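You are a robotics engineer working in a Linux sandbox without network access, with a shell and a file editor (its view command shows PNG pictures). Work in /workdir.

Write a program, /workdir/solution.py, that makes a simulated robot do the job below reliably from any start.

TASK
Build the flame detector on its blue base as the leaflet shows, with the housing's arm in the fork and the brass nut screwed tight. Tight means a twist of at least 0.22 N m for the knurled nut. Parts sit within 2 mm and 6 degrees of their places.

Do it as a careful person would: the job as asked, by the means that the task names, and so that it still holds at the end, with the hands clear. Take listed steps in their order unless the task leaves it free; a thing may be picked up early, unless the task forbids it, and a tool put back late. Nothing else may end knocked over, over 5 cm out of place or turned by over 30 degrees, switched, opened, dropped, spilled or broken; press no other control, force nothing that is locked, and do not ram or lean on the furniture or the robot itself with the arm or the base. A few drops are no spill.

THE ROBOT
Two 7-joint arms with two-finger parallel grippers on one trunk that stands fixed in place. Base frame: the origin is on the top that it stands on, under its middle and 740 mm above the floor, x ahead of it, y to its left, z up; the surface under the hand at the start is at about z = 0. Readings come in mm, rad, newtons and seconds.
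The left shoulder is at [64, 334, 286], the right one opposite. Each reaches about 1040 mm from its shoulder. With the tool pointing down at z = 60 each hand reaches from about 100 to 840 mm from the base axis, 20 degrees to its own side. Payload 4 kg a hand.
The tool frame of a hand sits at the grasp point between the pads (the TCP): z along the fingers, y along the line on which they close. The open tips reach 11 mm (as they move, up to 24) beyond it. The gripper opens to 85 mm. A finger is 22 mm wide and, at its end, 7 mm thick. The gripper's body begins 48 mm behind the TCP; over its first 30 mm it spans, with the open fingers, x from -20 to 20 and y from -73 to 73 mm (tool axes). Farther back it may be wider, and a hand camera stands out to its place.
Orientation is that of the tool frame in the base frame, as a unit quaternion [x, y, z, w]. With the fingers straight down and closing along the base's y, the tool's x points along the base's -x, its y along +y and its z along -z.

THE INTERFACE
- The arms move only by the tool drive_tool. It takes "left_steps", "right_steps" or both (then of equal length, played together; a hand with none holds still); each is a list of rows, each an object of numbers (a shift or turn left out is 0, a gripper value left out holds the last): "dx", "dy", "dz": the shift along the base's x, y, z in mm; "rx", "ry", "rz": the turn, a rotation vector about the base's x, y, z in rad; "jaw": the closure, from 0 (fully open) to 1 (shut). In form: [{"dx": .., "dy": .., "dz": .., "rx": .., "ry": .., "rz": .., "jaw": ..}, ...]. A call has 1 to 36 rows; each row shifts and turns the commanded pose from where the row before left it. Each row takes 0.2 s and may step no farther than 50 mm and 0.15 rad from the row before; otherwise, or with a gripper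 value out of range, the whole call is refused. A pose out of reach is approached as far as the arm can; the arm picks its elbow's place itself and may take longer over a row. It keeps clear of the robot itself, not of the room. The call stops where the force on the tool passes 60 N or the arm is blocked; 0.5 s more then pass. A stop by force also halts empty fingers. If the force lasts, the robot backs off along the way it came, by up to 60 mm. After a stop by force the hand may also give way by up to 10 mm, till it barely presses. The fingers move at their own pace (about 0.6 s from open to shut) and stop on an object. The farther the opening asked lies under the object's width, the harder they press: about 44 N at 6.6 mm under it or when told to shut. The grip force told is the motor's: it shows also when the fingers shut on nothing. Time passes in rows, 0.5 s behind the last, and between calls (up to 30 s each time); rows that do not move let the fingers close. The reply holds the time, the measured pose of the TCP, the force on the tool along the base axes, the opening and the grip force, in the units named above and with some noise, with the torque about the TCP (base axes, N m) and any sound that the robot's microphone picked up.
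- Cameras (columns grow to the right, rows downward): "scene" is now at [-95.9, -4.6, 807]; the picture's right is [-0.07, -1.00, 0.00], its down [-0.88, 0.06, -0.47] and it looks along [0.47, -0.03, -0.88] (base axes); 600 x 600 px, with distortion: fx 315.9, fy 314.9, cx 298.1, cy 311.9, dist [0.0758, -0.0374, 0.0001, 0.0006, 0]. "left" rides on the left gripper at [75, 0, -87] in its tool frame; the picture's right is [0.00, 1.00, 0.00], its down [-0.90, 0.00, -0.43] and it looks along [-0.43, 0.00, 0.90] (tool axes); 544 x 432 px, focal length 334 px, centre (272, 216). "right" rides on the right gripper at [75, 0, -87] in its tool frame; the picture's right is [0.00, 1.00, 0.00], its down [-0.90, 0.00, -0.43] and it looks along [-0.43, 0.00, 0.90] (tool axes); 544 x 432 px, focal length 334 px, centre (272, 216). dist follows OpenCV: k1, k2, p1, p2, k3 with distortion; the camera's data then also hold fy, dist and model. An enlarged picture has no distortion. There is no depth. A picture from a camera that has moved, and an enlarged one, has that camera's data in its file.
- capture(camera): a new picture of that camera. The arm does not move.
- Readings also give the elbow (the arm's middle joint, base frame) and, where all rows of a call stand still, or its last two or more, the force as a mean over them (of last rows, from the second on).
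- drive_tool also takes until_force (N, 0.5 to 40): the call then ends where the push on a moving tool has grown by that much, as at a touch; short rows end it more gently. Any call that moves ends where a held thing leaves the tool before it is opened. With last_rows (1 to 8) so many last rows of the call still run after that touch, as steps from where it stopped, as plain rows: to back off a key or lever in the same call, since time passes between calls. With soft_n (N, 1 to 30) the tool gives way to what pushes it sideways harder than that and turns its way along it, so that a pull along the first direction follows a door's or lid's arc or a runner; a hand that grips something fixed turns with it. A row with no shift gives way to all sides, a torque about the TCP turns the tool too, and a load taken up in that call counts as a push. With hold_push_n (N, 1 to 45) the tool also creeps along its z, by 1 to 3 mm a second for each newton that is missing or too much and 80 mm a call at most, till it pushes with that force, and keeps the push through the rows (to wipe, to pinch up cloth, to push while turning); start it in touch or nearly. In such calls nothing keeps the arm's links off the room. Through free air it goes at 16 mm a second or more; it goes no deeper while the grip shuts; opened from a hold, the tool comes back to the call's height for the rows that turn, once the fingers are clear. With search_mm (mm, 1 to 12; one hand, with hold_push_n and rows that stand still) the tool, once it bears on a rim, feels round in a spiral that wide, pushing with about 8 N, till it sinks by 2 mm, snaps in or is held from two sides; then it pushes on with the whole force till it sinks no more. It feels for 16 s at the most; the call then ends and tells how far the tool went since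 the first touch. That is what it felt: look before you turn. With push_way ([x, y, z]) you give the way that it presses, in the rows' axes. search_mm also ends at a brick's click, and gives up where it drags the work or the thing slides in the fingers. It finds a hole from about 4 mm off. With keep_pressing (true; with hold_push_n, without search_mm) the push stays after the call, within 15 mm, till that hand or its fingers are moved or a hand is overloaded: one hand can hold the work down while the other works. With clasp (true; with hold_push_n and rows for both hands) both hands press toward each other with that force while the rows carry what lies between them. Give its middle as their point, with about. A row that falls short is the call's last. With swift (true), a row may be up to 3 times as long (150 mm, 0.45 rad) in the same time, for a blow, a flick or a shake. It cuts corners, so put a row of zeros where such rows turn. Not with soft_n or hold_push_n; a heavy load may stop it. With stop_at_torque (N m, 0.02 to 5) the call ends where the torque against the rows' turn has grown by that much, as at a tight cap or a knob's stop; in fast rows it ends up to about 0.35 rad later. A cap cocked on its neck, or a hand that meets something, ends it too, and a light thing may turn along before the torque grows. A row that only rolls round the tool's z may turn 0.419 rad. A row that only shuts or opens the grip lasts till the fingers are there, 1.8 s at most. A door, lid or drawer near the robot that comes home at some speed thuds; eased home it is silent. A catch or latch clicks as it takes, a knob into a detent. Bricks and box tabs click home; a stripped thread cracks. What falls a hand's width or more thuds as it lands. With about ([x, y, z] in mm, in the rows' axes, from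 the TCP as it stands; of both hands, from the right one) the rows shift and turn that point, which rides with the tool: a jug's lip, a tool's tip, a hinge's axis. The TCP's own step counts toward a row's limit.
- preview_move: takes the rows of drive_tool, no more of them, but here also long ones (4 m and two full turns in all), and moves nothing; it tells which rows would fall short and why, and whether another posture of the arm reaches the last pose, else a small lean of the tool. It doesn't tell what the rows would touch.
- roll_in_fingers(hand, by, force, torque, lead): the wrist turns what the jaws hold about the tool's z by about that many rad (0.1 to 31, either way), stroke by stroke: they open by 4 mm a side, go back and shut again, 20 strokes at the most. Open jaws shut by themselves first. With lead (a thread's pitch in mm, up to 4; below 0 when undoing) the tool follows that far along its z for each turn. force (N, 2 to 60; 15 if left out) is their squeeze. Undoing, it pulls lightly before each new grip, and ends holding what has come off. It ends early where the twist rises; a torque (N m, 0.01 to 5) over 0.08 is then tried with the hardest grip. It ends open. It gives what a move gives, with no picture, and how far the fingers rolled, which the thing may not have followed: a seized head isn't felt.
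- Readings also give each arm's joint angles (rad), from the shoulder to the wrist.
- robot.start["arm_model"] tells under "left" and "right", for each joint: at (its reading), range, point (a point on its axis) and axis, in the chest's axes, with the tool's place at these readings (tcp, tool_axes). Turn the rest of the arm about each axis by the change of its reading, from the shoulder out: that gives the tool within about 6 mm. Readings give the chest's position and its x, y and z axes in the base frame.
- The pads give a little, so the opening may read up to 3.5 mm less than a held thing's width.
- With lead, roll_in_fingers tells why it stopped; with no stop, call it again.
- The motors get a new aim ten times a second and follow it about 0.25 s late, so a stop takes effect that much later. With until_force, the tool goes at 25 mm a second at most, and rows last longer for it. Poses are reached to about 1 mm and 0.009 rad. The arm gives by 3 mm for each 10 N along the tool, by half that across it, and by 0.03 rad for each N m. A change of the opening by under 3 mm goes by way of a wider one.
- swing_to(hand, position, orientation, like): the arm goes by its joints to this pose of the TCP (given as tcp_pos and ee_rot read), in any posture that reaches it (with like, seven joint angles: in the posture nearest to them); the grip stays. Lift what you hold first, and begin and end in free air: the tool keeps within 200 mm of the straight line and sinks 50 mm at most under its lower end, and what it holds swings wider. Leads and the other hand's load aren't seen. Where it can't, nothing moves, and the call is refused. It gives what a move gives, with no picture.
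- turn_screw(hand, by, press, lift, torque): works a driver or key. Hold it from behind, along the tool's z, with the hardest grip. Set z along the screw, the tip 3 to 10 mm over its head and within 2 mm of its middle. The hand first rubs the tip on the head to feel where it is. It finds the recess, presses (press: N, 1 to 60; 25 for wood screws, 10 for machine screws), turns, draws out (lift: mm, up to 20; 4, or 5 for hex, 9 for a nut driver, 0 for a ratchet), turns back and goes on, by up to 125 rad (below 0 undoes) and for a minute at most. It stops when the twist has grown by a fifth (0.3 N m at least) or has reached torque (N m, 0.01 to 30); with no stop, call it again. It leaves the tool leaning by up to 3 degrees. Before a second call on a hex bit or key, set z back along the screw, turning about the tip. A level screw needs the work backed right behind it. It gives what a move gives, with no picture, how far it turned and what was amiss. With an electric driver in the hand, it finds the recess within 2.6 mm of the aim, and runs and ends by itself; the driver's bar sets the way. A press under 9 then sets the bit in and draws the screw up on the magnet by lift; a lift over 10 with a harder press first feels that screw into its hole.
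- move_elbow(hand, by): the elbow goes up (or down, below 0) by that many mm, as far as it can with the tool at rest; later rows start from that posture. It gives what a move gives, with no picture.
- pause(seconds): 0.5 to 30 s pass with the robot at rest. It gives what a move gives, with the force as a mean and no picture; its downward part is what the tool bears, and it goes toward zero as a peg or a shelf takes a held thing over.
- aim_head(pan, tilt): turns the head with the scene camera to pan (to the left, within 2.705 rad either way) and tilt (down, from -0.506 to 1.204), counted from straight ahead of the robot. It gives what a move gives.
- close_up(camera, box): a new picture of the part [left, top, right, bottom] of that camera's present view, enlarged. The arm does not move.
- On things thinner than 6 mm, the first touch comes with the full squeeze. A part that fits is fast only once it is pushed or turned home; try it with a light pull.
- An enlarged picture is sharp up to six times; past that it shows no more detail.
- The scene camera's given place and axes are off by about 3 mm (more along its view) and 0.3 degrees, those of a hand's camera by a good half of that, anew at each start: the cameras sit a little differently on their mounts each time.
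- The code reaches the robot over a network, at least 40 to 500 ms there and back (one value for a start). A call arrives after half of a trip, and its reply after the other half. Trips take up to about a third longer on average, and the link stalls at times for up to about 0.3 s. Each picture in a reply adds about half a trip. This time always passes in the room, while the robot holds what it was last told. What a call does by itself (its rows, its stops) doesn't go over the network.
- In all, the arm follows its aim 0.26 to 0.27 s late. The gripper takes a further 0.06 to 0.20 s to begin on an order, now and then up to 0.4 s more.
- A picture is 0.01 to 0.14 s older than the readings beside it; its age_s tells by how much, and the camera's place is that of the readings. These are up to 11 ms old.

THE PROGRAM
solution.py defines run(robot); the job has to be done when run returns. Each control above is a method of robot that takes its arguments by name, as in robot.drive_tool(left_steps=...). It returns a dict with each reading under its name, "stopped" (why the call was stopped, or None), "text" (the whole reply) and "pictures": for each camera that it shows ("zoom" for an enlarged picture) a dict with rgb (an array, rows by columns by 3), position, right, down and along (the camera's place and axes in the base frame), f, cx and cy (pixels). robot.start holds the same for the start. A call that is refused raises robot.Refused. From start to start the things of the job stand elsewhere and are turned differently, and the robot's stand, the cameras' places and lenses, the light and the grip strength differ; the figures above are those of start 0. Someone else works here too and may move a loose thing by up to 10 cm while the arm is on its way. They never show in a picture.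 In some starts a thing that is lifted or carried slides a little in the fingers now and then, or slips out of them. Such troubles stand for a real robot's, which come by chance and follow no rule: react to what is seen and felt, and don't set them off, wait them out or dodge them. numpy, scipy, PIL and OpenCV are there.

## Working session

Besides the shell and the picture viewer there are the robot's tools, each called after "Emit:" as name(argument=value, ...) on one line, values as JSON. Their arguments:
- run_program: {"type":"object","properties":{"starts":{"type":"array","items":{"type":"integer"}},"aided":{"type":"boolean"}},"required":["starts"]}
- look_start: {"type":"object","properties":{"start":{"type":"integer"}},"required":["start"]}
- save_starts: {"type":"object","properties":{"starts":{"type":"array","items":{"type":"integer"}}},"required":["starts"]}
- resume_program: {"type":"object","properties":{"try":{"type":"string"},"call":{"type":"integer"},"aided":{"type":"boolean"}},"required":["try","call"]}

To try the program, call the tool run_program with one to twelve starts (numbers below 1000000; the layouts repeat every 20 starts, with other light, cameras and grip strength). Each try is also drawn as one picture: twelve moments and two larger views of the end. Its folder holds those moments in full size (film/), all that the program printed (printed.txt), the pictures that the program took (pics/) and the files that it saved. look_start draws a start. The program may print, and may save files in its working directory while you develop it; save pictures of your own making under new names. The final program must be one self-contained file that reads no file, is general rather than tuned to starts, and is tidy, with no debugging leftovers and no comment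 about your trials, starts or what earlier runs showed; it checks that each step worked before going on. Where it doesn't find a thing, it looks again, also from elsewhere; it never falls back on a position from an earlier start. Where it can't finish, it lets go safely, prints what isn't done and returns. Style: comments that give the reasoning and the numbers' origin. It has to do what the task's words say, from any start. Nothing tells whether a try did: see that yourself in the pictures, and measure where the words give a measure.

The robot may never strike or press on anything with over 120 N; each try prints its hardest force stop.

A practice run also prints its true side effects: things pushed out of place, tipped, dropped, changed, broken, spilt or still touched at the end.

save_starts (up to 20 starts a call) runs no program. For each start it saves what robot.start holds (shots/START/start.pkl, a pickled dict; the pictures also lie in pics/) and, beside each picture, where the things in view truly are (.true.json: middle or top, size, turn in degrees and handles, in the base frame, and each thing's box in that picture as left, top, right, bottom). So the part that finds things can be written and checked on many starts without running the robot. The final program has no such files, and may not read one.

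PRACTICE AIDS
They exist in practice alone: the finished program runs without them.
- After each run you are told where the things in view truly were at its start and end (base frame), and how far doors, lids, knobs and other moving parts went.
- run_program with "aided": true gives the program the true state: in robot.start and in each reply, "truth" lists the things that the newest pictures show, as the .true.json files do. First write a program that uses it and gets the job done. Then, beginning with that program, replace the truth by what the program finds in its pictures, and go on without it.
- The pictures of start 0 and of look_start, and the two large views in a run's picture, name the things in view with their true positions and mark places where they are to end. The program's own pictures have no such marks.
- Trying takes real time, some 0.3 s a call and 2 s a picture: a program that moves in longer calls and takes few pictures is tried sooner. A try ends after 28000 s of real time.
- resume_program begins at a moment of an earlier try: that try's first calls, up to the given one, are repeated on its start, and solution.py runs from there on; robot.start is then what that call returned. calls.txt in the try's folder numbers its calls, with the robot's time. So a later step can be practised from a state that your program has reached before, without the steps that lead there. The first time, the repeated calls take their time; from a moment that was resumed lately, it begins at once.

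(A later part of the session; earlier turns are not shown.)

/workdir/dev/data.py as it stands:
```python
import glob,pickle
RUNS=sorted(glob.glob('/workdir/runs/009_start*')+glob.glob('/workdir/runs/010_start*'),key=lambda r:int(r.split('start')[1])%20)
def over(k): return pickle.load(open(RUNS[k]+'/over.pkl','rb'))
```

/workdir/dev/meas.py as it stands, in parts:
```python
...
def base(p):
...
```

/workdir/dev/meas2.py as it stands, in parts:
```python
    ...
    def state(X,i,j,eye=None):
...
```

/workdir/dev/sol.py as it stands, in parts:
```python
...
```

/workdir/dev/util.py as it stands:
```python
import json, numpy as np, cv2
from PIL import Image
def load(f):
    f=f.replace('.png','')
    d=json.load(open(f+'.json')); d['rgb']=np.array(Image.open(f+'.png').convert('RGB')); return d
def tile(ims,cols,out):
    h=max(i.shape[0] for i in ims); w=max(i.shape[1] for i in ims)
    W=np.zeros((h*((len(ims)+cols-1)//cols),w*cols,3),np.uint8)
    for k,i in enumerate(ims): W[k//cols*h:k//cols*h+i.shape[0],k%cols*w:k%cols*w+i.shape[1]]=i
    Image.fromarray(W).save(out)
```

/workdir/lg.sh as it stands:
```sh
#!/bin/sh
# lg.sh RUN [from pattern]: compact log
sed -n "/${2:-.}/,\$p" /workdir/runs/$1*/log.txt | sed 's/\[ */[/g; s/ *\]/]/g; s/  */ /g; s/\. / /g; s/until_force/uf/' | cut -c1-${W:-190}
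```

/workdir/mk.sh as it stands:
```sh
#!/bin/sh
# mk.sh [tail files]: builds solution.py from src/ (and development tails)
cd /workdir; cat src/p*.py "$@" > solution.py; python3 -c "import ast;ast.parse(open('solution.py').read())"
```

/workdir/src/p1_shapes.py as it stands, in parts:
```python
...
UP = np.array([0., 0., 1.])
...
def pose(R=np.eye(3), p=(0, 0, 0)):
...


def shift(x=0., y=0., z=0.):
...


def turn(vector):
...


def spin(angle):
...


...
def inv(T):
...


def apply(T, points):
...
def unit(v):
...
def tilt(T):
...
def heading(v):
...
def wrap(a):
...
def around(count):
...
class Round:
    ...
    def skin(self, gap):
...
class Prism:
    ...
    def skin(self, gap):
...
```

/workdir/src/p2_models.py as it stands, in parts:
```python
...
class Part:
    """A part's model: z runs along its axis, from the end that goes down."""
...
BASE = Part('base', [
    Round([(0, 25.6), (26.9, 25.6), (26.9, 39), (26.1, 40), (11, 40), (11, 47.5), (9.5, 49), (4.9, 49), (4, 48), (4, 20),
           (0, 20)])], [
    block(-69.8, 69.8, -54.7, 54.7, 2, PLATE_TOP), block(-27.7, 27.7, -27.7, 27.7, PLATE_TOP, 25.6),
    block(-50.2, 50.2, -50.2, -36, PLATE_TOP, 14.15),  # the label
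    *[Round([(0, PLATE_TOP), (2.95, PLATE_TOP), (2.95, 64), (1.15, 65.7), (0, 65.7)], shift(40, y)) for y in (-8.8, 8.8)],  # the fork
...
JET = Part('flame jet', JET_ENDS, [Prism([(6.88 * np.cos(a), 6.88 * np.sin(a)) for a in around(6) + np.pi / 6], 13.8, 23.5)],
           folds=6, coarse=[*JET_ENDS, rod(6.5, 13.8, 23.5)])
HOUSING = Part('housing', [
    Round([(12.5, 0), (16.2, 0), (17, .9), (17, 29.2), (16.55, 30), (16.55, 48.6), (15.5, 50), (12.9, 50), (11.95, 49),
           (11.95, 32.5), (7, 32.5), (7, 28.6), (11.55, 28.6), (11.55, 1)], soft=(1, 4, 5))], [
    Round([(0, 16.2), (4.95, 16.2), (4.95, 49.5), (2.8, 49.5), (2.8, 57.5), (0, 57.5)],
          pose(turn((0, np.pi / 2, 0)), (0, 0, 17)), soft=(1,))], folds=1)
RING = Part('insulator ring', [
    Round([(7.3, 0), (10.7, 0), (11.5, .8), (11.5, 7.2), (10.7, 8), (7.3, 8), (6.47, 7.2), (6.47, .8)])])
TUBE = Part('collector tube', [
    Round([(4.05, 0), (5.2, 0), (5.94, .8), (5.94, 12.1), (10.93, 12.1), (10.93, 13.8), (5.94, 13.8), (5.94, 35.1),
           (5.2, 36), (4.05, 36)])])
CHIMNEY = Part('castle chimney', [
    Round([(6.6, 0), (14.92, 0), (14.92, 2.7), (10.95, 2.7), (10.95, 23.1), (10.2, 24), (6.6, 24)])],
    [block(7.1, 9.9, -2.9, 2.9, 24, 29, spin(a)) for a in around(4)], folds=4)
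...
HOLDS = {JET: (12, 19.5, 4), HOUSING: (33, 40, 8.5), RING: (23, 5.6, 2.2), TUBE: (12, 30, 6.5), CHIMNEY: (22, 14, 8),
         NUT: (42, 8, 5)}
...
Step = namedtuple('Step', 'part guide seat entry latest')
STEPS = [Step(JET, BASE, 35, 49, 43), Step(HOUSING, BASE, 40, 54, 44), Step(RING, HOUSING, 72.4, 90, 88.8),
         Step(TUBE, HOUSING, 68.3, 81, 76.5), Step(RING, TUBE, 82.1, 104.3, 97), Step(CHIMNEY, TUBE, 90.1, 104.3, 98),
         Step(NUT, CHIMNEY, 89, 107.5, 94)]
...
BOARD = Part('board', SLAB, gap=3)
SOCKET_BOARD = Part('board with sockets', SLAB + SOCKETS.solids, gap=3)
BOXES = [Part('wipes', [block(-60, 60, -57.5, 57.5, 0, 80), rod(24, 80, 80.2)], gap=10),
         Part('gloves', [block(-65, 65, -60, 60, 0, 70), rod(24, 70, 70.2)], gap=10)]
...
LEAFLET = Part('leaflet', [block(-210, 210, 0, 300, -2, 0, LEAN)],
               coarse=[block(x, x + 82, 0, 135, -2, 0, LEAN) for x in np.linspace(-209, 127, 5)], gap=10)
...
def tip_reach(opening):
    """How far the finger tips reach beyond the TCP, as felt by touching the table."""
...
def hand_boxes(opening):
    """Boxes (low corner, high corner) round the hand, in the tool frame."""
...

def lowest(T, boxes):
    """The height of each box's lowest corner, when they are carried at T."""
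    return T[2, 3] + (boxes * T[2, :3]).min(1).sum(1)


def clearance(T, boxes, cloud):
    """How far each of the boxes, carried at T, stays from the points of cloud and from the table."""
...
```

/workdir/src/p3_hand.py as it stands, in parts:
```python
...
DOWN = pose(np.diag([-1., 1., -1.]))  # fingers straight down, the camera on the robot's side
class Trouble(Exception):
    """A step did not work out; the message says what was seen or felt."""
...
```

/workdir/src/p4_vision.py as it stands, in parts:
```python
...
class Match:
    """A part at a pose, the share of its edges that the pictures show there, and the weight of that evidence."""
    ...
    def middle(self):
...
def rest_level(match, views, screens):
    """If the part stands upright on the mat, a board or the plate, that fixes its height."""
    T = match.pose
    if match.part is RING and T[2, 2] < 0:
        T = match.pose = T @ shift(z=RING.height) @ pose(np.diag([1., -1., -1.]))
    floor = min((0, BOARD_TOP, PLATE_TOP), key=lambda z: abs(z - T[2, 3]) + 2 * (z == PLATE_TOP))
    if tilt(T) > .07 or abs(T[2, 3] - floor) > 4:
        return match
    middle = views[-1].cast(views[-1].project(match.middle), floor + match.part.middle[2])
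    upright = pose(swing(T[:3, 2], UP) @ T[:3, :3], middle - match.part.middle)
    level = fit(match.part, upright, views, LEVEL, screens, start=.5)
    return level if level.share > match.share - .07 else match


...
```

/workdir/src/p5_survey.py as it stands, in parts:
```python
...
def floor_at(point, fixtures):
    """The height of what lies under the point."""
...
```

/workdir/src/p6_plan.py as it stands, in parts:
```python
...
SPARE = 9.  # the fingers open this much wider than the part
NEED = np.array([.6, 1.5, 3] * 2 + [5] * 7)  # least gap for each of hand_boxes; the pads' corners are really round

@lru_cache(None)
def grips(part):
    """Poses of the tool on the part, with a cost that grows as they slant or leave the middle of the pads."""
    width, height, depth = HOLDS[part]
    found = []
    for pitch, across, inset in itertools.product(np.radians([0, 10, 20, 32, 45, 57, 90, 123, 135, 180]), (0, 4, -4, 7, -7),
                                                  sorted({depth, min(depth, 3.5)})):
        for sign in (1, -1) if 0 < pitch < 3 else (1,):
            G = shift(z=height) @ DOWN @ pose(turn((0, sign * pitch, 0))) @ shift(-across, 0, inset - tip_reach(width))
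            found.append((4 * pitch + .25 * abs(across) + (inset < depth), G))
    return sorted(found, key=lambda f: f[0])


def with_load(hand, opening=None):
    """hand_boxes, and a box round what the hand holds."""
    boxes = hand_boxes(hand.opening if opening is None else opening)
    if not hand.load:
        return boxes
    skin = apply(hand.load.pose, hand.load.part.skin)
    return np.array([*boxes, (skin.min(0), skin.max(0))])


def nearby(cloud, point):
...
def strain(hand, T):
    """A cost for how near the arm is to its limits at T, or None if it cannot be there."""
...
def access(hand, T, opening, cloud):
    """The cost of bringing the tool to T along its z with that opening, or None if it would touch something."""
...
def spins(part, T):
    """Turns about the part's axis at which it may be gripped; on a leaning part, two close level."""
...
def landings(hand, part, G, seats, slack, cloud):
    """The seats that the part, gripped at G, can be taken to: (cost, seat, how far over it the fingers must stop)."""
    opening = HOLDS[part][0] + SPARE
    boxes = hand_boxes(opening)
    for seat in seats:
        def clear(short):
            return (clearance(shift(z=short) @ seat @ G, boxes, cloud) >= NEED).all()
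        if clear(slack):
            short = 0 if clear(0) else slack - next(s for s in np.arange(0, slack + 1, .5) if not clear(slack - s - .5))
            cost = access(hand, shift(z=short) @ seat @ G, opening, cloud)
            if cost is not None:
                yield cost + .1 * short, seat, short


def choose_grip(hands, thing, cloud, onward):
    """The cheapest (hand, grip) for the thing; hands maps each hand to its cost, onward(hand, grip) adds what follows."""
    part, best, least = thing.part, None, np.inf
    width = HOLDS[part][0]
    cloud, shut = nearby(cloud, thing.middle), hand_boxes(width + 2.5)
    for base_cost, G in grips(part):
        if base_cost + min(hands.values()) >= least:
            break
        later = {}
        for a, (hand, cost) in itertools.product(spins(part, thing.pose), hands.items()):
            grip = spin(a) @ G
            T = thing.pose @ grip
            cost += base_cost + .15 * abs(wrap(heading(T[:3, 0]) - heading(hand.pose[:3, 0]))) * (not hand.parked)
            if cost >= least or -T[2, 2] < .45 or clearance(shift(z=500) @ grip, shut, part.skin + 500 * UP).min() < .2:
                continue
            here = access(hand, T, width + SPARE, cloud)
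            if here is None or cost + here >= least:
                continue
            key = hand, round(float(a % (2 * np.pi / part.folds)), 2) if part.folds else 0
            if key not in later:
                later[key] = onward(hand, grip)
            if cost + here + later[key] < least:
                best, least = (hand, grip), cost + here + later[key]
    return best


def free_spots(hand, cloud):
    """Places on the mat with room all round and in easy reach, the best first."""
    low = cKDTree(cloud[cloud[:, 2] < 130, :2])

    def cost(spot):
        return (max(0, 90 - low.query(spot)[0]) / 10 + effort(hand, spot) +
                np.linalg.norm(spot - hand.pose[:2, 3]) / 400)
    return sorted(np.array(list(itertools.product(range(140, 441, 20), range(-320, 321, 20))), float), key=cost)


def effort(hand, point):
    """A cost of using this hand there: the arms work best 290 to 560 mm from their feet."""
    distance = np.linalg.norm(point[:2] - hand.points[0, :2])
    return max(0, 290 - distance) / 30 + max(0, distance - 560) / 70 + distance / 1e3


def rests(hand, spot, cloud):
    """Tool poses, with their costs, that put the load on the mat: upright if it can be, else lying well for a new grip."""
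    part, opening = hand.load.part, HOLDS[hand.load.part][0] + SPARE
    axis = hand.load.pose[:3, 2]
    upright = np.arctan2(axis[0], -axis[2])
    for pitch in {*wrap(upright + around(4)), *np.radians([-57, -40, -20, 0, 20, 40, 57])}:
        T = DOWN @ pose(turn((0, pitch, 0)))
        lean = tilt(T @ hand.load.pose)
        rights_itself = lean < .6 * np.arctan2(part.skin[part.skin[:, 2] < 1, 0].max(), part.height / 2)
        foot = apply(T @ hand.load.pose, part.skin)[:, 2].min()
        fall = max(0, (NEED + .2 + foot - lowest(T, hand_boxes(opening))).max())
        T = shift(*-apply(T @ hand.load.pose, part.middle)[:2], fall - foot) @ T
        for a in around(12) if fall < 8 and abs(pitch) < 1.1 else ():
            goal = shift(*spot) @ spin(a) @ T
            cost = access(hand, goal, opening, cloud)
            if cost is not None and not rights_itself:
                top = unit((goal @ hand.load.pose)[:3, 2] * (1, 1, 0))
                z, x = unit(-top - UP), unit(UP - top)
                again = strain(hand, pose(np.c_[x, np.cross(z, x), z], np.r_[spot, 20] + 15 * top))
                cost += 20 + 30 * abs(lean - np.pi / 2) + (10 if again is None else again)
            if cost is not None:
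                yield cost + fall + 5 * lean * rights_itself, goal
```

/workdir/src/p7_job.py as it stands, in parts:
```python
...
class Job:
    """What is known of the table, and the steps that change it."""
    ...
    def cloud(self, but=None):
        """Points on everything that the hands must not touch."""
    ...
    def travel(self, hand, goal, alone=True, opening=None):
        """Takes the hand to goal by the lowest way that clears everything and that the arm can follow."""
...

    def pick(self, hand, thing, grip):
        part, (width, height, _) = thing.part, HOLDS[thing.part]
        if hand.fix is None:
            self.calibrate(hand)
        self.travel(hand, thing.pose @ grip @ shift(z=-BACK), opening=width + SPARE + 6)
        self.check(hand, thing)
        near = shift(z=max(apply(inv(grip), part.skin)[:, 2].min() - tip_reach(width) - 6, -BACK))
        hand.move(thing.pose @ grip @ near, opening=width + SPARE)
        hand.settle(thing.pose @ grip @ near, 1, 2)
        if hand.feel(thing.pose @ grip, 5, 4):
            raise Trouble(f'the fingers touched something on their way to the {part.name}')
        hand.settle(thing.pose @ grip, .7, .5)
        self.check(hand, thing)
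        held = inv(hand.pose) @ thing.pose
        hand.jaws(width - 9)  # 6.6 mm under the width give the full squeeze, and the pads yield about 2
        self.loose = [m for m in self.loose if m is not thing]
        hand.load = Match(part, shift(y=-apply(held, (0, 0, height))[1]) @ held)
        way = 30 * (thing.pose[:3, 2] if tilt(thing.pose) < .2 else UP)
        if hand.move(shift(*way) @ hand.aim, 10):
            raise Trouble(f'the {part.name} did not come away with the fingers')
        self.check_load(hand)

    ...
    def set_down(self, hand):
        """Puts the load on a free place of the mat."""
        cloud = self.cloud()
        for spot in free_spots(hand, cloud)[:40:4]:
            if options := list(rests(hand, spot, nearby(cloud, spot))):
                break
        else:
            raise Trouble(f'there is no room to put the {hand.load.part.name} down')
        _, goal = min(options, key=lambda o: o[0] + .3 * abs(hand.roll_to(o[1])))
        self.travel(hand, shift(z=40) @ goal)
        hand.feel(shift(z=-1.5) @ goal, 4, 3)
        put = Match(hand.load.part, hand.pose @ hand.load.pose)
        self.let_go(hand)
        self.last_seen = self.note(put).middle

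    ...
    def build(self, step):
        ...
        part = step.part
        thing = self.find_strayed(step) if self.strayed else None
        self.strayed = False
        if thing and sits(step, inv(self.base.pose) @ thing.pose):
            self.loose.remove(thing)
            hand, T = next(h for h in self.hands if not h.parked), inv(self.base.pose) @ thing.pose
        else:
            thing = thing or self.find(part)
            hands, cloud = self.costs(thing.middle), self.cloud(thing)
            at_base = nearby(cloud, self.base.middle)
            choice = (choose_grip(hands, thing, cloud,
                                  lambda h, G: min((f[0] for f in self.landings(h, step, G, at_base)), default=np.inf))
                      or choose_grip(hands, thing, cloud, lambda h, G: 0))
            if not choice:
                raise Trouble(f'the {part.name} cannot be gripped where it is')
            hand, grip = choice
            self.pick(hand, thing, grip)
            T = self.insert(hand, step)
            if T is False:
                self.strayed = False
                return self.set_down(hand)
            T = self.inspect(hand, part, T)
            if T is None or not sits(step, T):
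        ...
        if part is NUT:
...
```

```bash
cd /workdir && W=150 ./lg.sh 015 'build collector tube' | grep -v "settle\|^ load\|^> check\|^> sight" | head -90
```

```text
> build collector tube
> find collector tube
> calibrate left
 #144 t178 r swing n0 -> [300 -479.9 359.8] t0.2 h-0 err [0 -79.9 59.8] rot 0.2 F [0.5 -0.3 -0.8] op 70.2 gf 0 q3 0.00 q7 0.56 
 v31 spot_base base sh 0.80 [365.2 48.4 -1.] t0.1 h2 moved [0.2 0.1 -0.6]
 v32 spot_base base sh 0.77 [368.3 48.2 -1.9] t0.2 h2 moved [-0.4 -0.1 -1.6]
 v33 spot_base base sh 0.73 [366.6 49.6 -1.9] t0.1 h2 moved [-0.5 -0.4 -1.5]
 v34 calibrate base sh 0.72 [366.8 47.8 -0.] t0.0 h2 moved [0.1 -1 -0.]
 fix [0.5 -1 -2.2] [-0.6 0.3 0.2] [366.8 47.8 -0.] t0.0 h2
 recognise v35 collector tube sh 0.83 sc 96 [249.5 -200.1 7.8] t0.6 h-68 tilt 1
 grip ('left', '[0 0 47.7] t0.0 h7', 'world', '[249.3 -200.4 55.7] t0.0 h-61') cpu 0.1
> pick left collector tube 
 v36 check tube sh 0.03 [249.6 -200.2 7.7] t0.6 h-68 moved [0.2 0.2 -0.3]
!! TROUBLE in check the collector tube is no longer where it was seen
> recover
> survey
 #164 t205 l swing n0 -> [300 480.1 360.3] t0.2 h0 err [0 80.1 60.3] rot 0.2 F [0.4 -0.4 0.7] op 26.8 gf 0 q3 0.05 q7 0.56 
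 base 0.56 484 [365.6 45.9 -0.] t0.0 h2
 knurled nut 0.71 140 [403.9 347.4 0.] t0.1 h-146
 castle chimney 0.68 138 [387.6 177.1 3.1] t0.6 h-151
 insulator ring 0.56 65 [269.9 -278.1 5.8] t33.8 h119
 collector tube 0.50 44 [314.2 -175.4 21.] t78.5 h83
 (survey cpu 12)
 (recover cpu 12)
> build collector tube
> find collector tube
 recognise v37 collector tube sh 0.75 sc 95 [314.1 -175.8 21.4] t76.8 h-8 tilt 103
 grip None cpu 4.7
 grip ('right', '[20.6 -2 30.] t90.0 h174', 'world', '[346.7 -166.7 34.7] t13.2 h16') cpu 1.3
> pick right collector tube 
 v38 check tube sh 0.72 [314.2 -175.7 21.4] t77.1 h-8 moved [0.1 0.1 -0.]
 #187 t235 r drive n6 {'uf': 5} -> [346.7 -166.8 34.9] t13.0 h16 err [-0.1 -0.1 0.1] rot 0.2 F [-0.6 -0.3 0.3] op 20.8 gf 0 q3 -0.41 q7 -0.53 
 v39 check tube sh 0.70 [314.5 -175.6 21.5] t77.3 h-8 moved [0.3 0.1 0.1]
 #189 t236 r drive n1 -> [346.8 -166.8 35.] t13.0 h16 err [-0 -0.1 0.2] rot 0.2 F [0.5 -0.5 0.5] op 12.2 gf 26 q3 -0.41 q7 -0.53 
 v40 held sh 0.69 [313.8 -175.1 51.4] t77.4 h-9 moved [-0.5 -0.5 -0.8]
> insert right collector tube
> set_down right
 #195 t245 r drive n14 {'uf': 4} -> [189.8 -33.3 30.8] t0.2 h30 err [-0.5 0.2 0.1] rot 0.3 F [0.8 -1.4 0.] op 12.2 gf 26 q3 -0.32 q7 -1.14 stopped in 
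 #196 t247 r drive n1 -> [189.8 -33.1 30.9] t0.2 h30 err [0 0.2 0.1] rot 0.0 F [0.2 0.1 -0.8] op 22.1 gf 0 q3 -0.32 q7 -1.14 
> build collector tube
> find collector tube
 recognise v41 collector tube sh 0.75 sc 91 [167 -46.8 13.5] t76.9 h19 tilt 103
 grip None cpu 3.1
 grip ('right', '[20.7 -0.9 30.] t90.0 h177', 'world', '[196.4 -29.8 26.9] t13.1 h30') cpu 0.7
> pick right collector tube 
 v42 check tube sh 0.73 [166.9 -46.8 13.5] t77.2 h19 moved [-0.1 -0.1 0.]
 #206 t260 r drive n6 {'uf': 5} -> [195.7 -30.7 27.5] t12.9 h30 err [-0.5 -0.8 0.4] rot 0.3 F [-0.7 0.2 -0.3] op 20.4 gf 0 q3 -0.50 q7 -0.89 
 v43 check tube sh 0.68 [166.9 -46.7 13.5] t77.3 h18 moved [0 0.2 -0.]
 #211 t264 r drive n1 -> [196.6 -30.3 27.2] t12.9 h30 err [0.4 -0.4 0.1] rot 0.4 F [-0.2 -0.6 0.] op 11.8 gf 28 q3 -0.50 q7 -0.88 
 v44 held sh 0.68 [167.1 -47.9 42.9] t76.9 h19 moved [-0.5 -0.7 -0.8]
> insert right collector tube
> set_down right
 #216 t271 r drive n14 {'uf': 4} -> [189.2 -31.8 31.8] t0.1 h30 err [-1.4 1.6 0.4] rot 0.3 F [0.2 0 -0.4] op 11.8 gf 28 q3 -0.34 q7 -1.18 
 #217 t272 r drive n1 -> [189.7 -31.9 32.] t0.1 h30 err [-0.9 1.5 0.6] rot 0.3 F [0.9 1.2 0.3] op 22.0 gf 0 q3 -0.34 q7 -1.18 
> build collector tube
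> find collector tube
 recognise v45 collector tube sh 0.77 sc 95 [167.6 -45.7 13.8] t77.1 h24 tilt 103
 recognise v46 insulator ring sh 0.53 sc 17 [188.5 -31.9 13.2] t89.6 h28 tilt 90
 grip None cpu 3.1
 grip ('right', '[20.7 -0.4 30.] t90.0 h179', 'world', '[197.3 -29.3 27.2] t12.9 h29') cpu 0.7
> pick right collector tube 
 v47 check tube sh 0.75 [167.5 -45.6 13.3] t77.2 h24 moved [-0.1 0.1 -0.4]
 #228 t286 r drive n6 {'uf': 5} -> [196.1 -27.9 26.9] t12.4 h29 err [-1 1.3 -0.] rot 0.3 F [-0.2 -0.9 -0.2] op 21.3 gf 0 q3 -0.52 q7 -0.93 
 v48 check tube sh 0.70 [167.6 -45.5 13.4] t77.2 h24 moved [0 0 0.]
 #232 t289 r drive n1 -> [197.1 -29 26.5] t12.9 h29 err [-0 0.2 -0.4] rot 0.3 F [-0.5 -0.6 -0.6] op 12.1 gf 28 q3 -0.53 q7 -0.92 
 v49 held sh 0.66 [167 -46.2 42.8] t77.0 h24 moved [0 -0.4 -0.1]
> insert right collector tube
> set_down right
 #237 t297 r drive n14 {'uf': 4} -> [189.1 -32.8 30.6] t0.4 h30 err [-1.3 0.7 0.6] rot 0.4 F [0.6 0.3 0.5] op 12.1 gf 29 q3 -0.36 q7 -1.23 
 #238 t298 r drive n1 -> [189.1 -33 30.6] t0.4 h30 err [-1.3 0.5 0.6] rot 0.4 F [-0.1 -0.2 -1.8] op 21.5 gf 0 q3 -0.36 q7 -1.23 
> build collector tube
> find collector tube
 recognise v50 collector tube sh 0.74 sc 89 [166.5 -46.8 13.6] t76.8 h17 tilt 103
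 grip None cpu 3.0
 grip ('right', '[20.7 -1.1 30.] t90.0 h177', 'world', '[196 -30 26.9] t13.2 h30') cpu 0.7
> pick right collector tube 
 v51 check tube sh 0.74 [166.5 -46.7 13.4] t77.1 h16 moved [-0 0.1 -0.2]
 #249 t312 r drive n6 {'uf': 5} -> [194.2 -29.3 27.6] t12.8 h29 err [-1.7 0.7 0.7] rot 0.3 F [-0.6 0.6 0.3] op 20.8 gf 0 q3 -0.56 q7 -0.96 
 v52 check tube sh 0.66 [166.6 -46.4 13.4] t77.2 h16 moved [0.1 0.3 0.]
 #255 t317 r drive n1 -> [196.5 -30.5 26.9] t13.2 h29 err [0.6 -0.5 -0.] rot 0.5 F [-0.8 -1.3 0.2] op 12.2 gf 26 q3 -0.56 q7 -0.94 
 v53 held sh 0.64 [165.9 -46.3 42.3] t77.4 h16 moved [-1.3 -0.8 0.2]
> insert right collector tube
> set_down right
 #260 t324 r drive n14 {'uf': 4} -> [190.1 -35.2 31.1] t0.6 h30 err [-0.8 -1.9 0.7] rot 0.4 F [-0.2 0.4 0.7] op 12.2 gf 27 q3 -0.40 q7 -1.22 stopped i
 #261 t325 r drive n1 -> [191.1 -35.1 30.9] t0.6 h30 err [1 0.1 -0.2] rot 0.0 F [-0.7 0.3 -0.5] op 22.1 gf 0 q3 -0.40 q7 -1.22 
> build collector tube
> find collector tube
 recognise v54 collector tube sh 0.74 sc 90 [166.4 -49 13.4] t77.0 h18 tilt 103
 grip None cpu 3.0
 grip ('right', '[20.7 -1 30.] t90.0 h177', 'world', '[195.7 -32.2 26.9] t13.0 h30') cpu 0.7
```

```bash
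cd /workdir && ls shots | head -3 && cat > dev/fake.py <<'E'
from sol import *
class Fake:
    Refused=ValueError
    def __init__(s,k): s.start=pickle.load(open(f'/workdir/shots/{k}/start.pkl','rb'))
def job_at(k,n,base=(366,46,2)):
    j=Job(Fake(k)); j.base=Match(BASE,shift(*base[:2])@spin(np.radians(base[2])))
    j.built=[Match(s.part,shift(z=s.seat)) for s in STEPS[:n]]
    for h in j.hands: h.parked=True
    return j
def lying(part,x,y,head,t=None,roll=0,floor=0):
    t=t or {TUBE:103,JET:90,CHIMNEY:101}.get(part,90)
    T=spin(np.radians(head))@pose(turn((0,np.radians(t),0)))@spin(roll)
    T=shift(x,y,0)@shift(*-apply(T,part.middle))@T
    return Match(part,shift(z=floor-apply(T,part.skin)[:,2].min())@T)
E
cat > dev/t_plan.py <<'E'
from fake import *
j=job_at(12,3); th=lying(TUBE,185,-40,30); cloud=j.cloud(); step=STEPS[3]
for c,G in grips(TUBE):
    p=np.degrees(np.arctan2(G[0,2],-G[2,2]))
    if not 40<abs(p)<60: continue
    for a in spins(TUBE,th.pose)[[0,12]]:
        T=th.pose@spin(a)@G
        if -T[2,2]<.45: continue
        cl=clearance(T,hand_boxes(21),cloud)-NEED
        print('%.1f'%c,round(p),G[:3,3],'tilt %.0f'%np.degrees(np.pi-tilt(T)),'self %.1f'%clearance(shift(z=500)@G,hand_boxes(14.5),TUBE.skin+500*UP).min(),'cl %.1f %d'%(cl.min(),cl.argmin()),[strain(h,T) for h in j.hands],[len(j.landings(h,step,spin(a)@G,cloud)) for h in j.hands])
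E
cd dev && python3 t_plan.py | cut -c1-150 | head -50
```

```text
0
1
10
3.1 -45 [12.5  0.  42.5] tilt 58 self 1.4 cl -39.1 10 [0.0, 0.0] [6, 6]
3.1 45 [-12.5   0.   42.5] tilt 58 self 1.4 cl -26.6 11 [None, None] [8, 7]
4.0 -57 [14.8  0.  39.6] tilt 46 self 1.4 cl -29.5 11 [0.0, 0.0] [4, 4]
4.0 57 [-14.8   0.   39.6] tilt 46 self 1.4 cl -5.9 0 [None, None] [5, 5]
4.1 -45 [14.6  0.  44.6] tilt 58 self 1.4 cl -37.5 10 [0.0, 0.0] [6, 6]
4.1 45 [-14.6   0.   44.6] tilt 58 self 1.4 cl -28.0 11 [None, None] [8, 7]
4.1 -45 [15.3  0.  39.7] tilt 58 self 1.1 cl -35.7 10 [0.0, 0.0] [6, 6]
4.1 45 [-9.7  0.  45.3] tilt 58 self 1.4 cl -27.4 11 [None, None] [8, 7]
4.1 -45 [ 9.7  0.  45.3] tilt 58 self 1.4 cl -42.5 10 [0.0, 0.0] [6, 6]
4.1 45 [-15.3   0.   39.7] tilt 58 self 1.1 cl -25.0 11 [None, None] [8, 7]
4.9 -45 [17.5  0.  37.6] tilt 58 self 0.5 cl -33.1 10 [0.0, 0.0] [0, 0]
4.9 45 [-7.6  0.  47.5] tilt 58 self 1.4 cl -28.9 11 [None, None] [8, 7]
4.9 -45 [ 7.6  0.  47.5] tilt 58 self 1.4 cl -45.0 10 [0.0, 0.0] [6, 6]
4.9 45 [-17.5   0.   37.6] tilt 58 self 0.5 cl -24.0 11 [None, None] [0, 0]
5.0 -57 [17.4  0.  41.3] tilt 46 self 1.4 cl -28.0 11 [0.0, 0.0] [4, 4]
5.0 57 [-17.4   0.   41.3] tilt 46 self 1.4 cl -3.8 0 [None, None] [5, 5]
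5.0 -57 [17.   0.  36.3] tilt 46 self 0.3 cl -25.8 11 [0.0, 0.0] [2, 2]
5.0 57 [-12.7   0.   43. ] tilt 46 self 1.4 cl -8.8 0 [None, None] [5, 5]
5.0 -57 [12.7  0.  43. ] tilt 46 self 1.4 cl -30.0 11 [0.0, 0.0] [4, 4]
5.0 57 [-17.    0.   36.3] tilt 46 self 0.3 cl -3.0 0 [None, None] [3, 3]
5.1 -45 [17.5  0.  41.8] tilt 58 self 1.4 cl -34.1 10 [0.0, 0.0] [6, 6]
5.1 45 [-11.8   0.   47.5] tilt 58 self 1.4 cl -29.9 11 [None, None] [8, 7]
5.1 -45 [11.8  0.  47.5] tilt 58 self 1.4 cl -40.9 10 [0.0, 0.0] [6, 6]
5.1 45 [-17.5   0.   41.8] tilt 58 self 1.4 cl -27.0 11 [None, None] [8, 7]
5.7 -57 [18.7  0.  33.8] tilt 46 self -0.9 cl -22.8 11 [0.0, 0.0] [0, 0]
5.7 57 [-11.    0.   45.5] tilt 46 self 1.4 cl -10.9 0 [None, None] [5, 5]
5.7 -57 [11.   0.  45.5] tilt 46 self 1.4 cl -30.0 11 [0.0, 0.0] [4, 4]
5.7 57 [-18.7   0.   33.8] tilt 46 self -0.9 cl -0.9 0 [None, None] [0, 0]
5.9 -45 [19.6  0.  39.7] tilt 58 self 1.4 cl -32.5 10 [0.0, 0.0] [6, 6]
5.9 45 [-9.7  0.  49.6] tilt 58 self 1.4 cl -29.9 11 [None, None] [8, 7]
5.9 -45 [ 9.7  0.  49.6] tilt 58 self 1.4 cl -43.4 10 [0.0, 0.0] [6, 6]
5.9 45 [-19.6   0.   39.7] tilt 58 self 1.4 cl -24.9 11 [None, None] [8, 7]
6.0 -57 [19.5  0.  37.9] tilt 46 self 1.4 cl -25.8 11 [0.0, 0.0] [4, 4]
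6.0 57 [-15.2   0.   44.6] tilt 46 self 1.4 cl -6.7 0 [None, None] [5, 5]
6.0 -57 [15.2  0.  44.6] tilt 46 self 1.4 cl -29.6 11 [0.0, 0.0] [4, 4]
6.0 57 [-19.5   0.   37.9] tilt 46 self 1.4 cl -0.9 0 [None, None] [5, 5]
6.7 -57 [21.2  0.  35.4] tilt 46 self -0.0 cl -22.8 11 [0.0, 0.0] [0, 0]
6.7 57 [-13.5   0.   47.1] tilt 46 self 1.4 cl -8.9 0 [None, None] [5, 5]
6.7 -57 [13.5  0.  47.1] tilt 46 self 1.4 cl -29.7 11 [0.0, 0.0] [4, 4]
6.7 57 [-21.2   0.   35.4] tilt 46 self -0.0 cl 1.2 0 [None, None] [0, 0]
```

```bash
cd /workdir && python3 - <<'E'
p='src/p2_models.py'; s=open(p).read()
s=s.replace("Step(TUBE, HOUSING, 68.3, 81, 76.5)","Step(TUBE, HOUSING, 68.3, 81, 77.5)")
open(p,'w').write(s)
p='src/p6_plan.py'; s=open(p).read()
a=s.index("@lru_cache(None)\ndef grips"); b=s.index("def with_load")
s=s[:a]+'''@lru_cache(None)
def grips(part):
    """Poses of the tool on the part, with a cost that grows as they slant or leave the middle of the pads."""
    width, height, depth = HOLDS[part]
    found = []
    for pitch, across, inset, higher in itertools.product(
            np.radians([0, 10, 20, 32, 45, 57, 90, 123, 135, 180]), (0, 4, -4, 7, -7), {depth, min(depth, 3.5)},
            (0, 3) if part in (HOUSING, TUBE, CHIMNEY) else (0,)):  # these are long enough
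        for sign in (1, -1) if 0 < pitch < 3 else (1,):
            G = (shift(z=height + higher) @ DOWN @ pose(turn((0, sign * pitch, 0))) @
                 shift(-across, 0, inset - tip_reach(width)))
            found.append((4 * pitch + .25 * abs(across) + (inset < depth) + .3 * higher, G))
    return sorted(found, key=lambda f: f[0])


'''+s[b:]
s=s.replace("""            if cost >= least or -T[2, 2] < .45 or clearance(shift(z=500) @ grip, shut, part.skin + 500 * UP).min() < .2:
                continue
""","""            if cost >= least or -T[2, 2] < .45 or lowest(T, shut).min() < 0:
                continue
            if clearance(shift(z=500) @ grip, shut, part.skin + 500 * UP).min() < .2:  # a flange or the arm is in the way
                continue
""")
a=s.index("def free_spots")
s=s[:a]+'''def effort(hand, point):
    """A cost of using this hand there: the arms work best 290 to 560 mm from their feet."""
    distance = np.linalg.norm(point[:2] - hand.points[0, :2])
    return max(0, 290 - distance) / 30 + max(0, distance - 560) / 70 + distance / 1e3


def free_spots(hand, cloud):
    """Some places on the mat, well apart, with room all round and in easy reach; each with a cost."""
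    low, spots = cKDTree(cloud[cloud[:, 2] < 130, :2]), []
    grid = np.array(list(itertools.product(range(140, 461, 20), range(-320, 321, 20))), float)
    room = low.query(grid)[0]
    costs = np.maximum(0, 80 - room) / 10 + [effort(hand, p) + np.linalg.norm(p - hand.pose[:2, 3]) / 400 for p in grid]
    for i in np.argsort(costs):
        if room[i] > 30 and all(np.linalg.norm(grid[i] - p) > 65 for _, p in spots):
            spots.append((costs[i], grid[i]))
    return spots[:14]


def leans(load):
    """Tool poses that rest the load at the origin, the best first: (cost, pose, whether it will stand upright)."""
    part, axis, found = load.part, load.pose[:3, 2], []
    tipping = np.arctan2(part.skin[part.skin[:, 2] < 1, 0].max(), part.height / 2)
    for pitch in {*wrap(np.arctan2(axis[0], -axis[2]) + around(4)), *np.radians([-57, -40, -20, 0, 20, 40, 57])}:
        T = DOWN @ pose(turn((0, pitch, 0)))
        lean, foot = tilt(T @ load.pose), apply(T @ load.pose, part.skin)[:, 2].min()
        fall = max(0, (NEED + .2 + foot - lowest(T, hand_boxes(HOLDS[part][0] + SPARE))).max())
        if fall < 8 and abs(pitch) < 1.1:
            stands = lean < .6 * tipping
            found.append((fall + (5 * lean if stands else 20 + 10 * abs(lean - np.pi / 2)),
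                          shift(*-apply(T @ load.pose, part.middle)[:2], fall - foot) @ T, stands))
    return sorted(found, key=lambda f: f[0])


def choose_rest(hand, hands, cloud):
    """A tool pose that puts the load on the mat: upright, or else lying so that a slanted grip can stand it up."""
    best, least, opening = None, np.inf, HOLDS[hand.load.part][0] + SPARE
    for (lean_cost, T, stands), (spot_cost, spot) in itertools.product(leans(hand.load), free_spots(hand, cloud)):
        near = nearby(cloud, spot)
        for a in around(12):
            goal = shift(*spot) @ spin(a) @ T
            cost = lean_cost + spot_cost + .05 * abs(wrap(heading(goal[:3, 0]) - heading(hand.pose[:3, 0])))
            if cost < least and not stands:
                top = unit((goal @ hand.load.pose)[:3, 2] * (1, 1, 0))
                z, x = unit(-top - UP), unit(UP - top)  # from over the part's top end, with the camera uppermost
                again = [access(h, pose(np.c_[x, np.cross(z, x), z], np.r_[spot, 30] + 25 * top), opening, near) for h in hands]
                cost += min((c for c in again if c is not None), default=15)
            if cost < least and (here := access(hand, goal, opening, near)) is not None and cost + here < least:
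                best, least = goal, cost + here
    return best
'''
open(p,'w').write(s)
p='src/p7_job.py'; s=open(p).read()
a=s.index("        cloud = self.cloud()\n        for spot in free_spots"); b=s.index("        self.travel(hand, shift(z=40) @ goal)")
s=s[:a]+'''        goal = choose_rest(hand, self.hands, self.cloud())
        if goal is None:
            raise Trouble(f'there is no room to put the {hand.load.part.name} down')
'''+s[b:]
a=s.index("            hands, cloud = self.costs(thing.middle), self.cloud(thing)"); b=s.index("            self.pick(hand, thing, grip)")
s=s[:a]+"            hand, grip = self.plan(step, thing)\n"+s[b:]
s=s.replace('''    def pick(self, hand, thing, grip):''','''    def plan(self, step, thing):
        """The hand and grip that take the thing straight to its place or, failing that, at least off its spot."""
        hands, cloud = self.costs(thing.middle), self.cloud(thing)
        at_base = nearby(cloud, self.base.middle)

        def to_seat(hand, grip):
            return min((f[0] for f in self.landings(hand, step, grip, at_base)), default=np.inf)

        def to_mat(hand, grip):
            return min((f[0] for f in leans(Match(thing.part, inv(grip)))), default=np.inf)

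        choice = choose_grip(hands, thing, cloud, to_seat) or choose_grip(hands, thing, cloud, to_mat)
        if not choice:
            raise Trouble(f'the {thing.part.name} cannot be gripped where it is')
        return choice

    def pick(self, hand, thing, grip):''')
open(p,'w').write(s)
E
cat > dev/t_plan.py <<'E'
from fake import *
rng=np.random.default_rng(int(sys.argv[1])); N=int(sys.argv[2])
for n in map(int,sys.argv[3]):
  step=STEPS[n]; part=step.part; out=[]
  for i in range(N):
    j=job_at(12,n,(rng.uniform(160,360),rng.uniform(-100,100),rng.uniform(-180,180)))
    j.fixtures=[Match(BOARD,shift(310,200)@spin(-1.57)),Match(SOCKET_BOARD,shift(310,-200)@spin(-1.57)),Match(LEAFLET,shift(473,0)@spin(-1.57)),Match(BOXES[0],shift(580,385)),Match(BOXES[1],shift(580,-385))]
    j.fixtures=[f for f in j.fixtures if f.part not in (BOARD,SOCKET_BOARD) or np.linalg.norm(f.middle-j.base.middle)>150]
    while True:
        x,y=rng.uniform(90,450),rng.uniform(-380,380)
        th=lying(part,x,y,rng.uniform(-180,180),t=float(os.environ.get('T',0)) or None,roll=np.pi/2 if part is HOUSING else 0,floor=floor_at(np.array([x,y,0]),j.fixtures))
        if cKDTree(j.cloud()).query(apply(th.pose,part.skin))[0].min()>.7 and np.linalg.norm(th.middle-j.base.middle)>80: break
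    r=''; t0=time.time()
    for k in range(4):
        j.loose=[th]
        try: h,G=j.plan(step,th)
        except Trouble: r+='X(%d,%d)'%tuple(th.middle[:2]); break
        r+='%d'%abs(round(np.degrees(np.arctan2(np.hypot(*G[:2,2]),-G[2,2]))))
        j.loose=[]
        if j.landings(h,step,G,j.cloud()): r+='!'; break
        h.load=Match(part,inv(G)); goal=choose_rest(h,j.hands,j.cloud())
        if goal is None: r+='R'; break
        T=goal@h.load.pose; h.load=None; r+='>'
        if tilt(T)<.9 : th=Match(part,shift(*T[:2,3]))
        else: th=lying(part,*apply(T,part.middle)[:2],np.degrees(heading(T[:3,2])),roll=np.pi/2 if part is HOUSING else 0)
    out.append(r+' (%.0fs)'%(time.time()-t0))
  print(part.name,out,flush=True)
E
cd dev && (python3 t_plan.py 1 12 03 & python3 t_plan.py 2 6 1256; wait)
```

```text
flame jet ['90>45! (3s)', '45! (1s)', '57! (1s)', '90>45! (4s)', 'X(275,-291) (1s)', '57>10! (1s)', 'X(273,8) (1s)', 'X(158,-318) (1s)', '45! (1s)', '90>45! (4s)', '45! (1s)', '57! (1s)']
housing ['57>0! (7s)', '45! (0s)', '90>32! (12s)', '45! (1s)', '57>0! (7s)', '57! (3s)']
insulator ring ['57>10! (7s)', '90>10! (11s)', '57>10! (8s)', '135>57>10! (13s)', '57>10! (9s)', '32! (1s)']
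collector tube ['90>45! (4s)', '57! (3s)', '90>45! (10s)', 'X(448,-195) (1s)', '123>45! (4s)', '90>57! (9s)', 'X(437,-74) (1s)', '90>45! (5s)', '90>45! (8s)', '90>57! (14s)', '57! (5s)', '90>57! (5s)']
castle chimney ['123>45! (4s)', '90>45! (5s)', '57! (0s)', '90>57! (9s)', '57! (0s)', '90>57! (7s)']
knurled nut ['X(108,362) (2s)', '57! (1s)', '57! (1s)', 'X(91,309) (2s)', '57! (1s)', '57! (1s)']
```

```bash
cd /workdir && python3 - <<'E'
p='src/p6_plan.py'; s=open(p).read()
s=s.replace("""    return sorted(found, key=lambda f: f[0])


def with_load""","""    for across, inset, sign in itertools.product((0, 5, -5, 8, -8), (3.5, 2), (1, -1)):  # by its ends, only to move it
        G = shift(*part.middle) @ pose(turn((0, np.pi / 2, 0))) @ spin(sign * np.pi / 2)
        found.append((12 + .25 * abs(across) - inset / 2, G @ shift(-across, 0, inset - tip_reach(part.height))))
    return sorted(found, key=lambda f: f[0])


def by_ends(grip):
    return abs(grip[2, 1]) > .7


def span(part, grip):
    \"\"\"The part's width between the fingers, and the point of its axis that they centre.\"\"\"
    return (part.height, part.middle) if by_ends(grip) else (HOLDS[part][0], HOLDS[part][1] * UP)


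def righted(load):
    \"\"\"A ring is alike at both ends, so whichever end is nearer to the hand counts as its top.\"\"\"
    return Match(RING, load.pose @ OVER) if load.part is RING and load.pose[2, 2] > 0 else load


def with_load""")
s=s.replace("""    for seat in seats:
        def clear""","""    for seat in seats if -G[2, 2] > .45 else ():
        def clear""")
s=s.replace("""    width = HOLDS[part][0]
    cloud, shut = nearby(cloud, thing.middle), hand_boxes(width + 2.5)
""","""    cloud = nearby(cloud, thing.middle)
""")
s=s.replace("""        later = {}
""","""        later, width = {}, span(part, G)[0]
        shut = hand_boxes(width + 2.5)
""")
s=s.replace("""    part, axis, found = load.part, load.pose[:3, 2], []
""","""    part, axis, found = load.part, load.pose[:3, 2], []
    boxes = hand_boxes(span(part, inv(load.pose))[0] + SPARE)
""")
s=s.replace("lowest(T, hand_boxes(HOLDS[part][0] + SPARE))","lowest(T, boxes)")
s=s.replace("best, least, opening = None, np.inf, HOLDS[hand.load.part][0] + SPARE","best, least, opening = None, np.inf, hand.opening + SPARE + 1")
s=s.replace("""                again = [access(h, pose(np.c_[x, np.cross(z, x), z], np.r_[spot, 30] + 25 * top), opening, near) for h in hands]
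                cost += min((c for c in again if c is not None), default=15)
""","""                again = pose(np.c_[x, np.cross(z, x), z], np.r_[spot, 30] + 25 * top)
                cost += min((c for h in hands if (c := access(h, again, opening, near)) is not None), default=15)
""")
open(p,'w').write(s)
p='src/p2_models.py'; s=open(p).read()
s=s.replace("TUBE = Part(","OVER = pose(np.diag([1., -1., -1.]), (0, 0, RING.height))  # turns a ring over\nTUBE = Part(")
open(p,'w').write(s)
p='src/p4_vision.py'; s=open(p).read()
s=s.replace("T @ shift(z=RING.height) @ pose(np.diag([1., -1., -1.]))","T @ OVER")
open(p,'w').write(s)
p='src/p7_job.py'; s=open(p).read()
s=s.replace("leans(Match(thing.part, inv(grip)))","leans(righted(Match(thing.part, inv(grip))))")
s=s.replace("part, (width, height, _) = thing.part, HOLDS[thing.part]","part, (width, middle) = thing.part, span(thing.part, grip)")
s=s.replace("hand.load = Match(part, shift(y=-apply(held, (0, 0, height))[1]) @ held)","hand.load = righted(Match(part, shift(y=-apply(held, middle)[1]) @ held))")
open(p,'w').write(s)
p='dev/t_plan.py'; s=open(p).read()
s=s.replace("h.load=Match(part,inv(G)); goal","h.state[h.name+'_opening']=span(part,G)[0]; r+='e'*by_ends(G); h.load=righted(Match(part,inv(G))); goal").replace("'X(%d,%d)'%tuple(th.middle[:2])","'X(%d,%d h%d b%d,%d)'%(*th.middle[:2],np.degrees(heading(th.pose[:3,2])),*j.base.middle[:2])").replace("r+='e'*by_ends(G)","r+='e'*int(by_ends(G))")
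open(p,'w').write(s)
E
cd dev && (python3 t_plan.py 1 24 0 & python3 t_plan.py 2 20 3; wait)
```

```text
collector tube ['90>57! (4s)', '57! (1s)', '90>45! (4s)', '123>45! (4s)', '123>45! (4s)', '90>45! (3s)', '123>45! (4s)', '90>45! (4s)', '123>45! (3s)', '57! (1s)', 'X(130,-364 h119 b194,-63) (1s)', '90>45! (4s)', '45! (1s)', '123>45! (3s)', '90e>45! (6s)', '90>45! (3s)', '90>57! (6s)', '90>45! (4s)', '90>45! (4s)', 'X(108,362 h41 b340,73) (1s)']
flame jet ['90>45! (4s)', '45! (1s)', '57! (1s)', '90>45! (4s)', 'X(275,-291 h44 b215,-67) (2s)', '57>10! (2s)', '90e>45! (6s)', '90e>45! (4s)', '45! (1s)', '90>45! (5s)', '45! (1s)', '57! (1s)', '57! (1s)', '45! (1s)', 'X(351,116 h-24 b181,26) (1s)', '57>0! (3s)', '57! (0s)', '90>45! (4s)', 'X(203,-142 h27 b181,-59) (3s)', '90e>45! (5s)', '90>45! (4s)', '90>45! (6s)', '90>45! (6s)', '45! (1s)']
```

```bash
cd /workdir && ./mk.sh dev/trace_tail.py && cat > lg.sh <<'E'
#!/bin/sh
# lg.sh RUN [from pattern]: compact log; V=1 keeps settle lines
sed -n "/${2:-.}/,\$p" /workdir/runs/$1*/log.txt | grep -v "${V:+^NOTHING}${V:-settle x\|^    load\|spot_base\| swing \|^> find\|^> inspect\|^> plan\|cpu [0-9]*)$}" | sed 's/\[ */[/g; s/ *\]/]/g; s/  */ /g; s/\. / /g; s/{.until_force.: \([0-9]*\)}/uf\1/; s/ drive n/ n/; s/ q3 [-0-9.]* q7 [-0-9.]*//; s/ rot [0-9.]*//' | cut -c1-${W:-170}
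E
```

```text
(no output)
```

Emit:
run_program(starts=[12])

```text
start 12: the program ran to its end; ended at 587 s after 385 calls; force stops 0; side effects: none; picture: runs/016_start12/film.png
truly, at the start (base frame, mm): detector base middle [366.0, 46.0, 33.0], turned 2.0 degrees; flame jet middle [325.0, -279.0, 18.0], turned 67.0 degrees; collector housing middle [278.0, 204.0, 33.0], turned -90.0 degrees; insulator ring middle [306.0, -112.0, 4.0], turned 16.0 degrees; collector tube middle [246.0, -203.0, 26.0], turned 37.0 degrees; insulator ring middle [270.0, -280.0, 9.0], turned -16.0 degrees; castle chimney middle [385.0, 177.0, 23.0], turned -151.0 degrees; knurled nut middle [404.0, 349.0, 8.0], turned 132.0 degrees; flame detector leaflet middle [569.0, 1.0, 133.0], turned -92.0 degrees; green wipes box middle [580.0, 385.0, 40.0], turned -82.0 degrees; detector small parts board middle [310.0, -200.0, 11.0], turned -90.0 degrees; detector metal parts board middle [310.0, 200.0, 4.0], turned -90.0 degrees; purple glove carton middle [580.0, -385.0, 35.0], turned -96.0 degrees; centrifuge stop key middle [452.0, 804.0, 166.0], slid to -0.0 (shut 0.0, open 2.0)
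truly, at the end (base frame, mm): detector base middle [366.0, 46.0, 33.0], turned 2.0 degrees; collector housing middle [387.0, 48.0, 65.0], turned 2.0 degrees; collector tube middle [366.0, 47.0, 86.0], turned 25.0 degrees; castle chimney middle [366.0, 48.0, 104.0], turned 180.0 degrees; knurled nut middle [366.0, 47.0, 89.0], turned 103.0 degrees; centrifuge stop key middle [452.0, 804.0, 166.0], slid to -0.0 (shut 0.0, open 2.0); green wipes box middle [580.0, 385.0, 40.0], turned -82.0 degrees; purple glove carton middle [580.0, -385.0, 35.0], turned -96.0 degrees
truly, parts that move: centrifuge stop key slides from 0 (shut) to 2 (open) mm: -0 at the start, -0 to -0 on the way, -0 at the end
the insulator ring does not sit in its place
the castle chimney does not sit in its place
the castle chimney does not sit in its place
```

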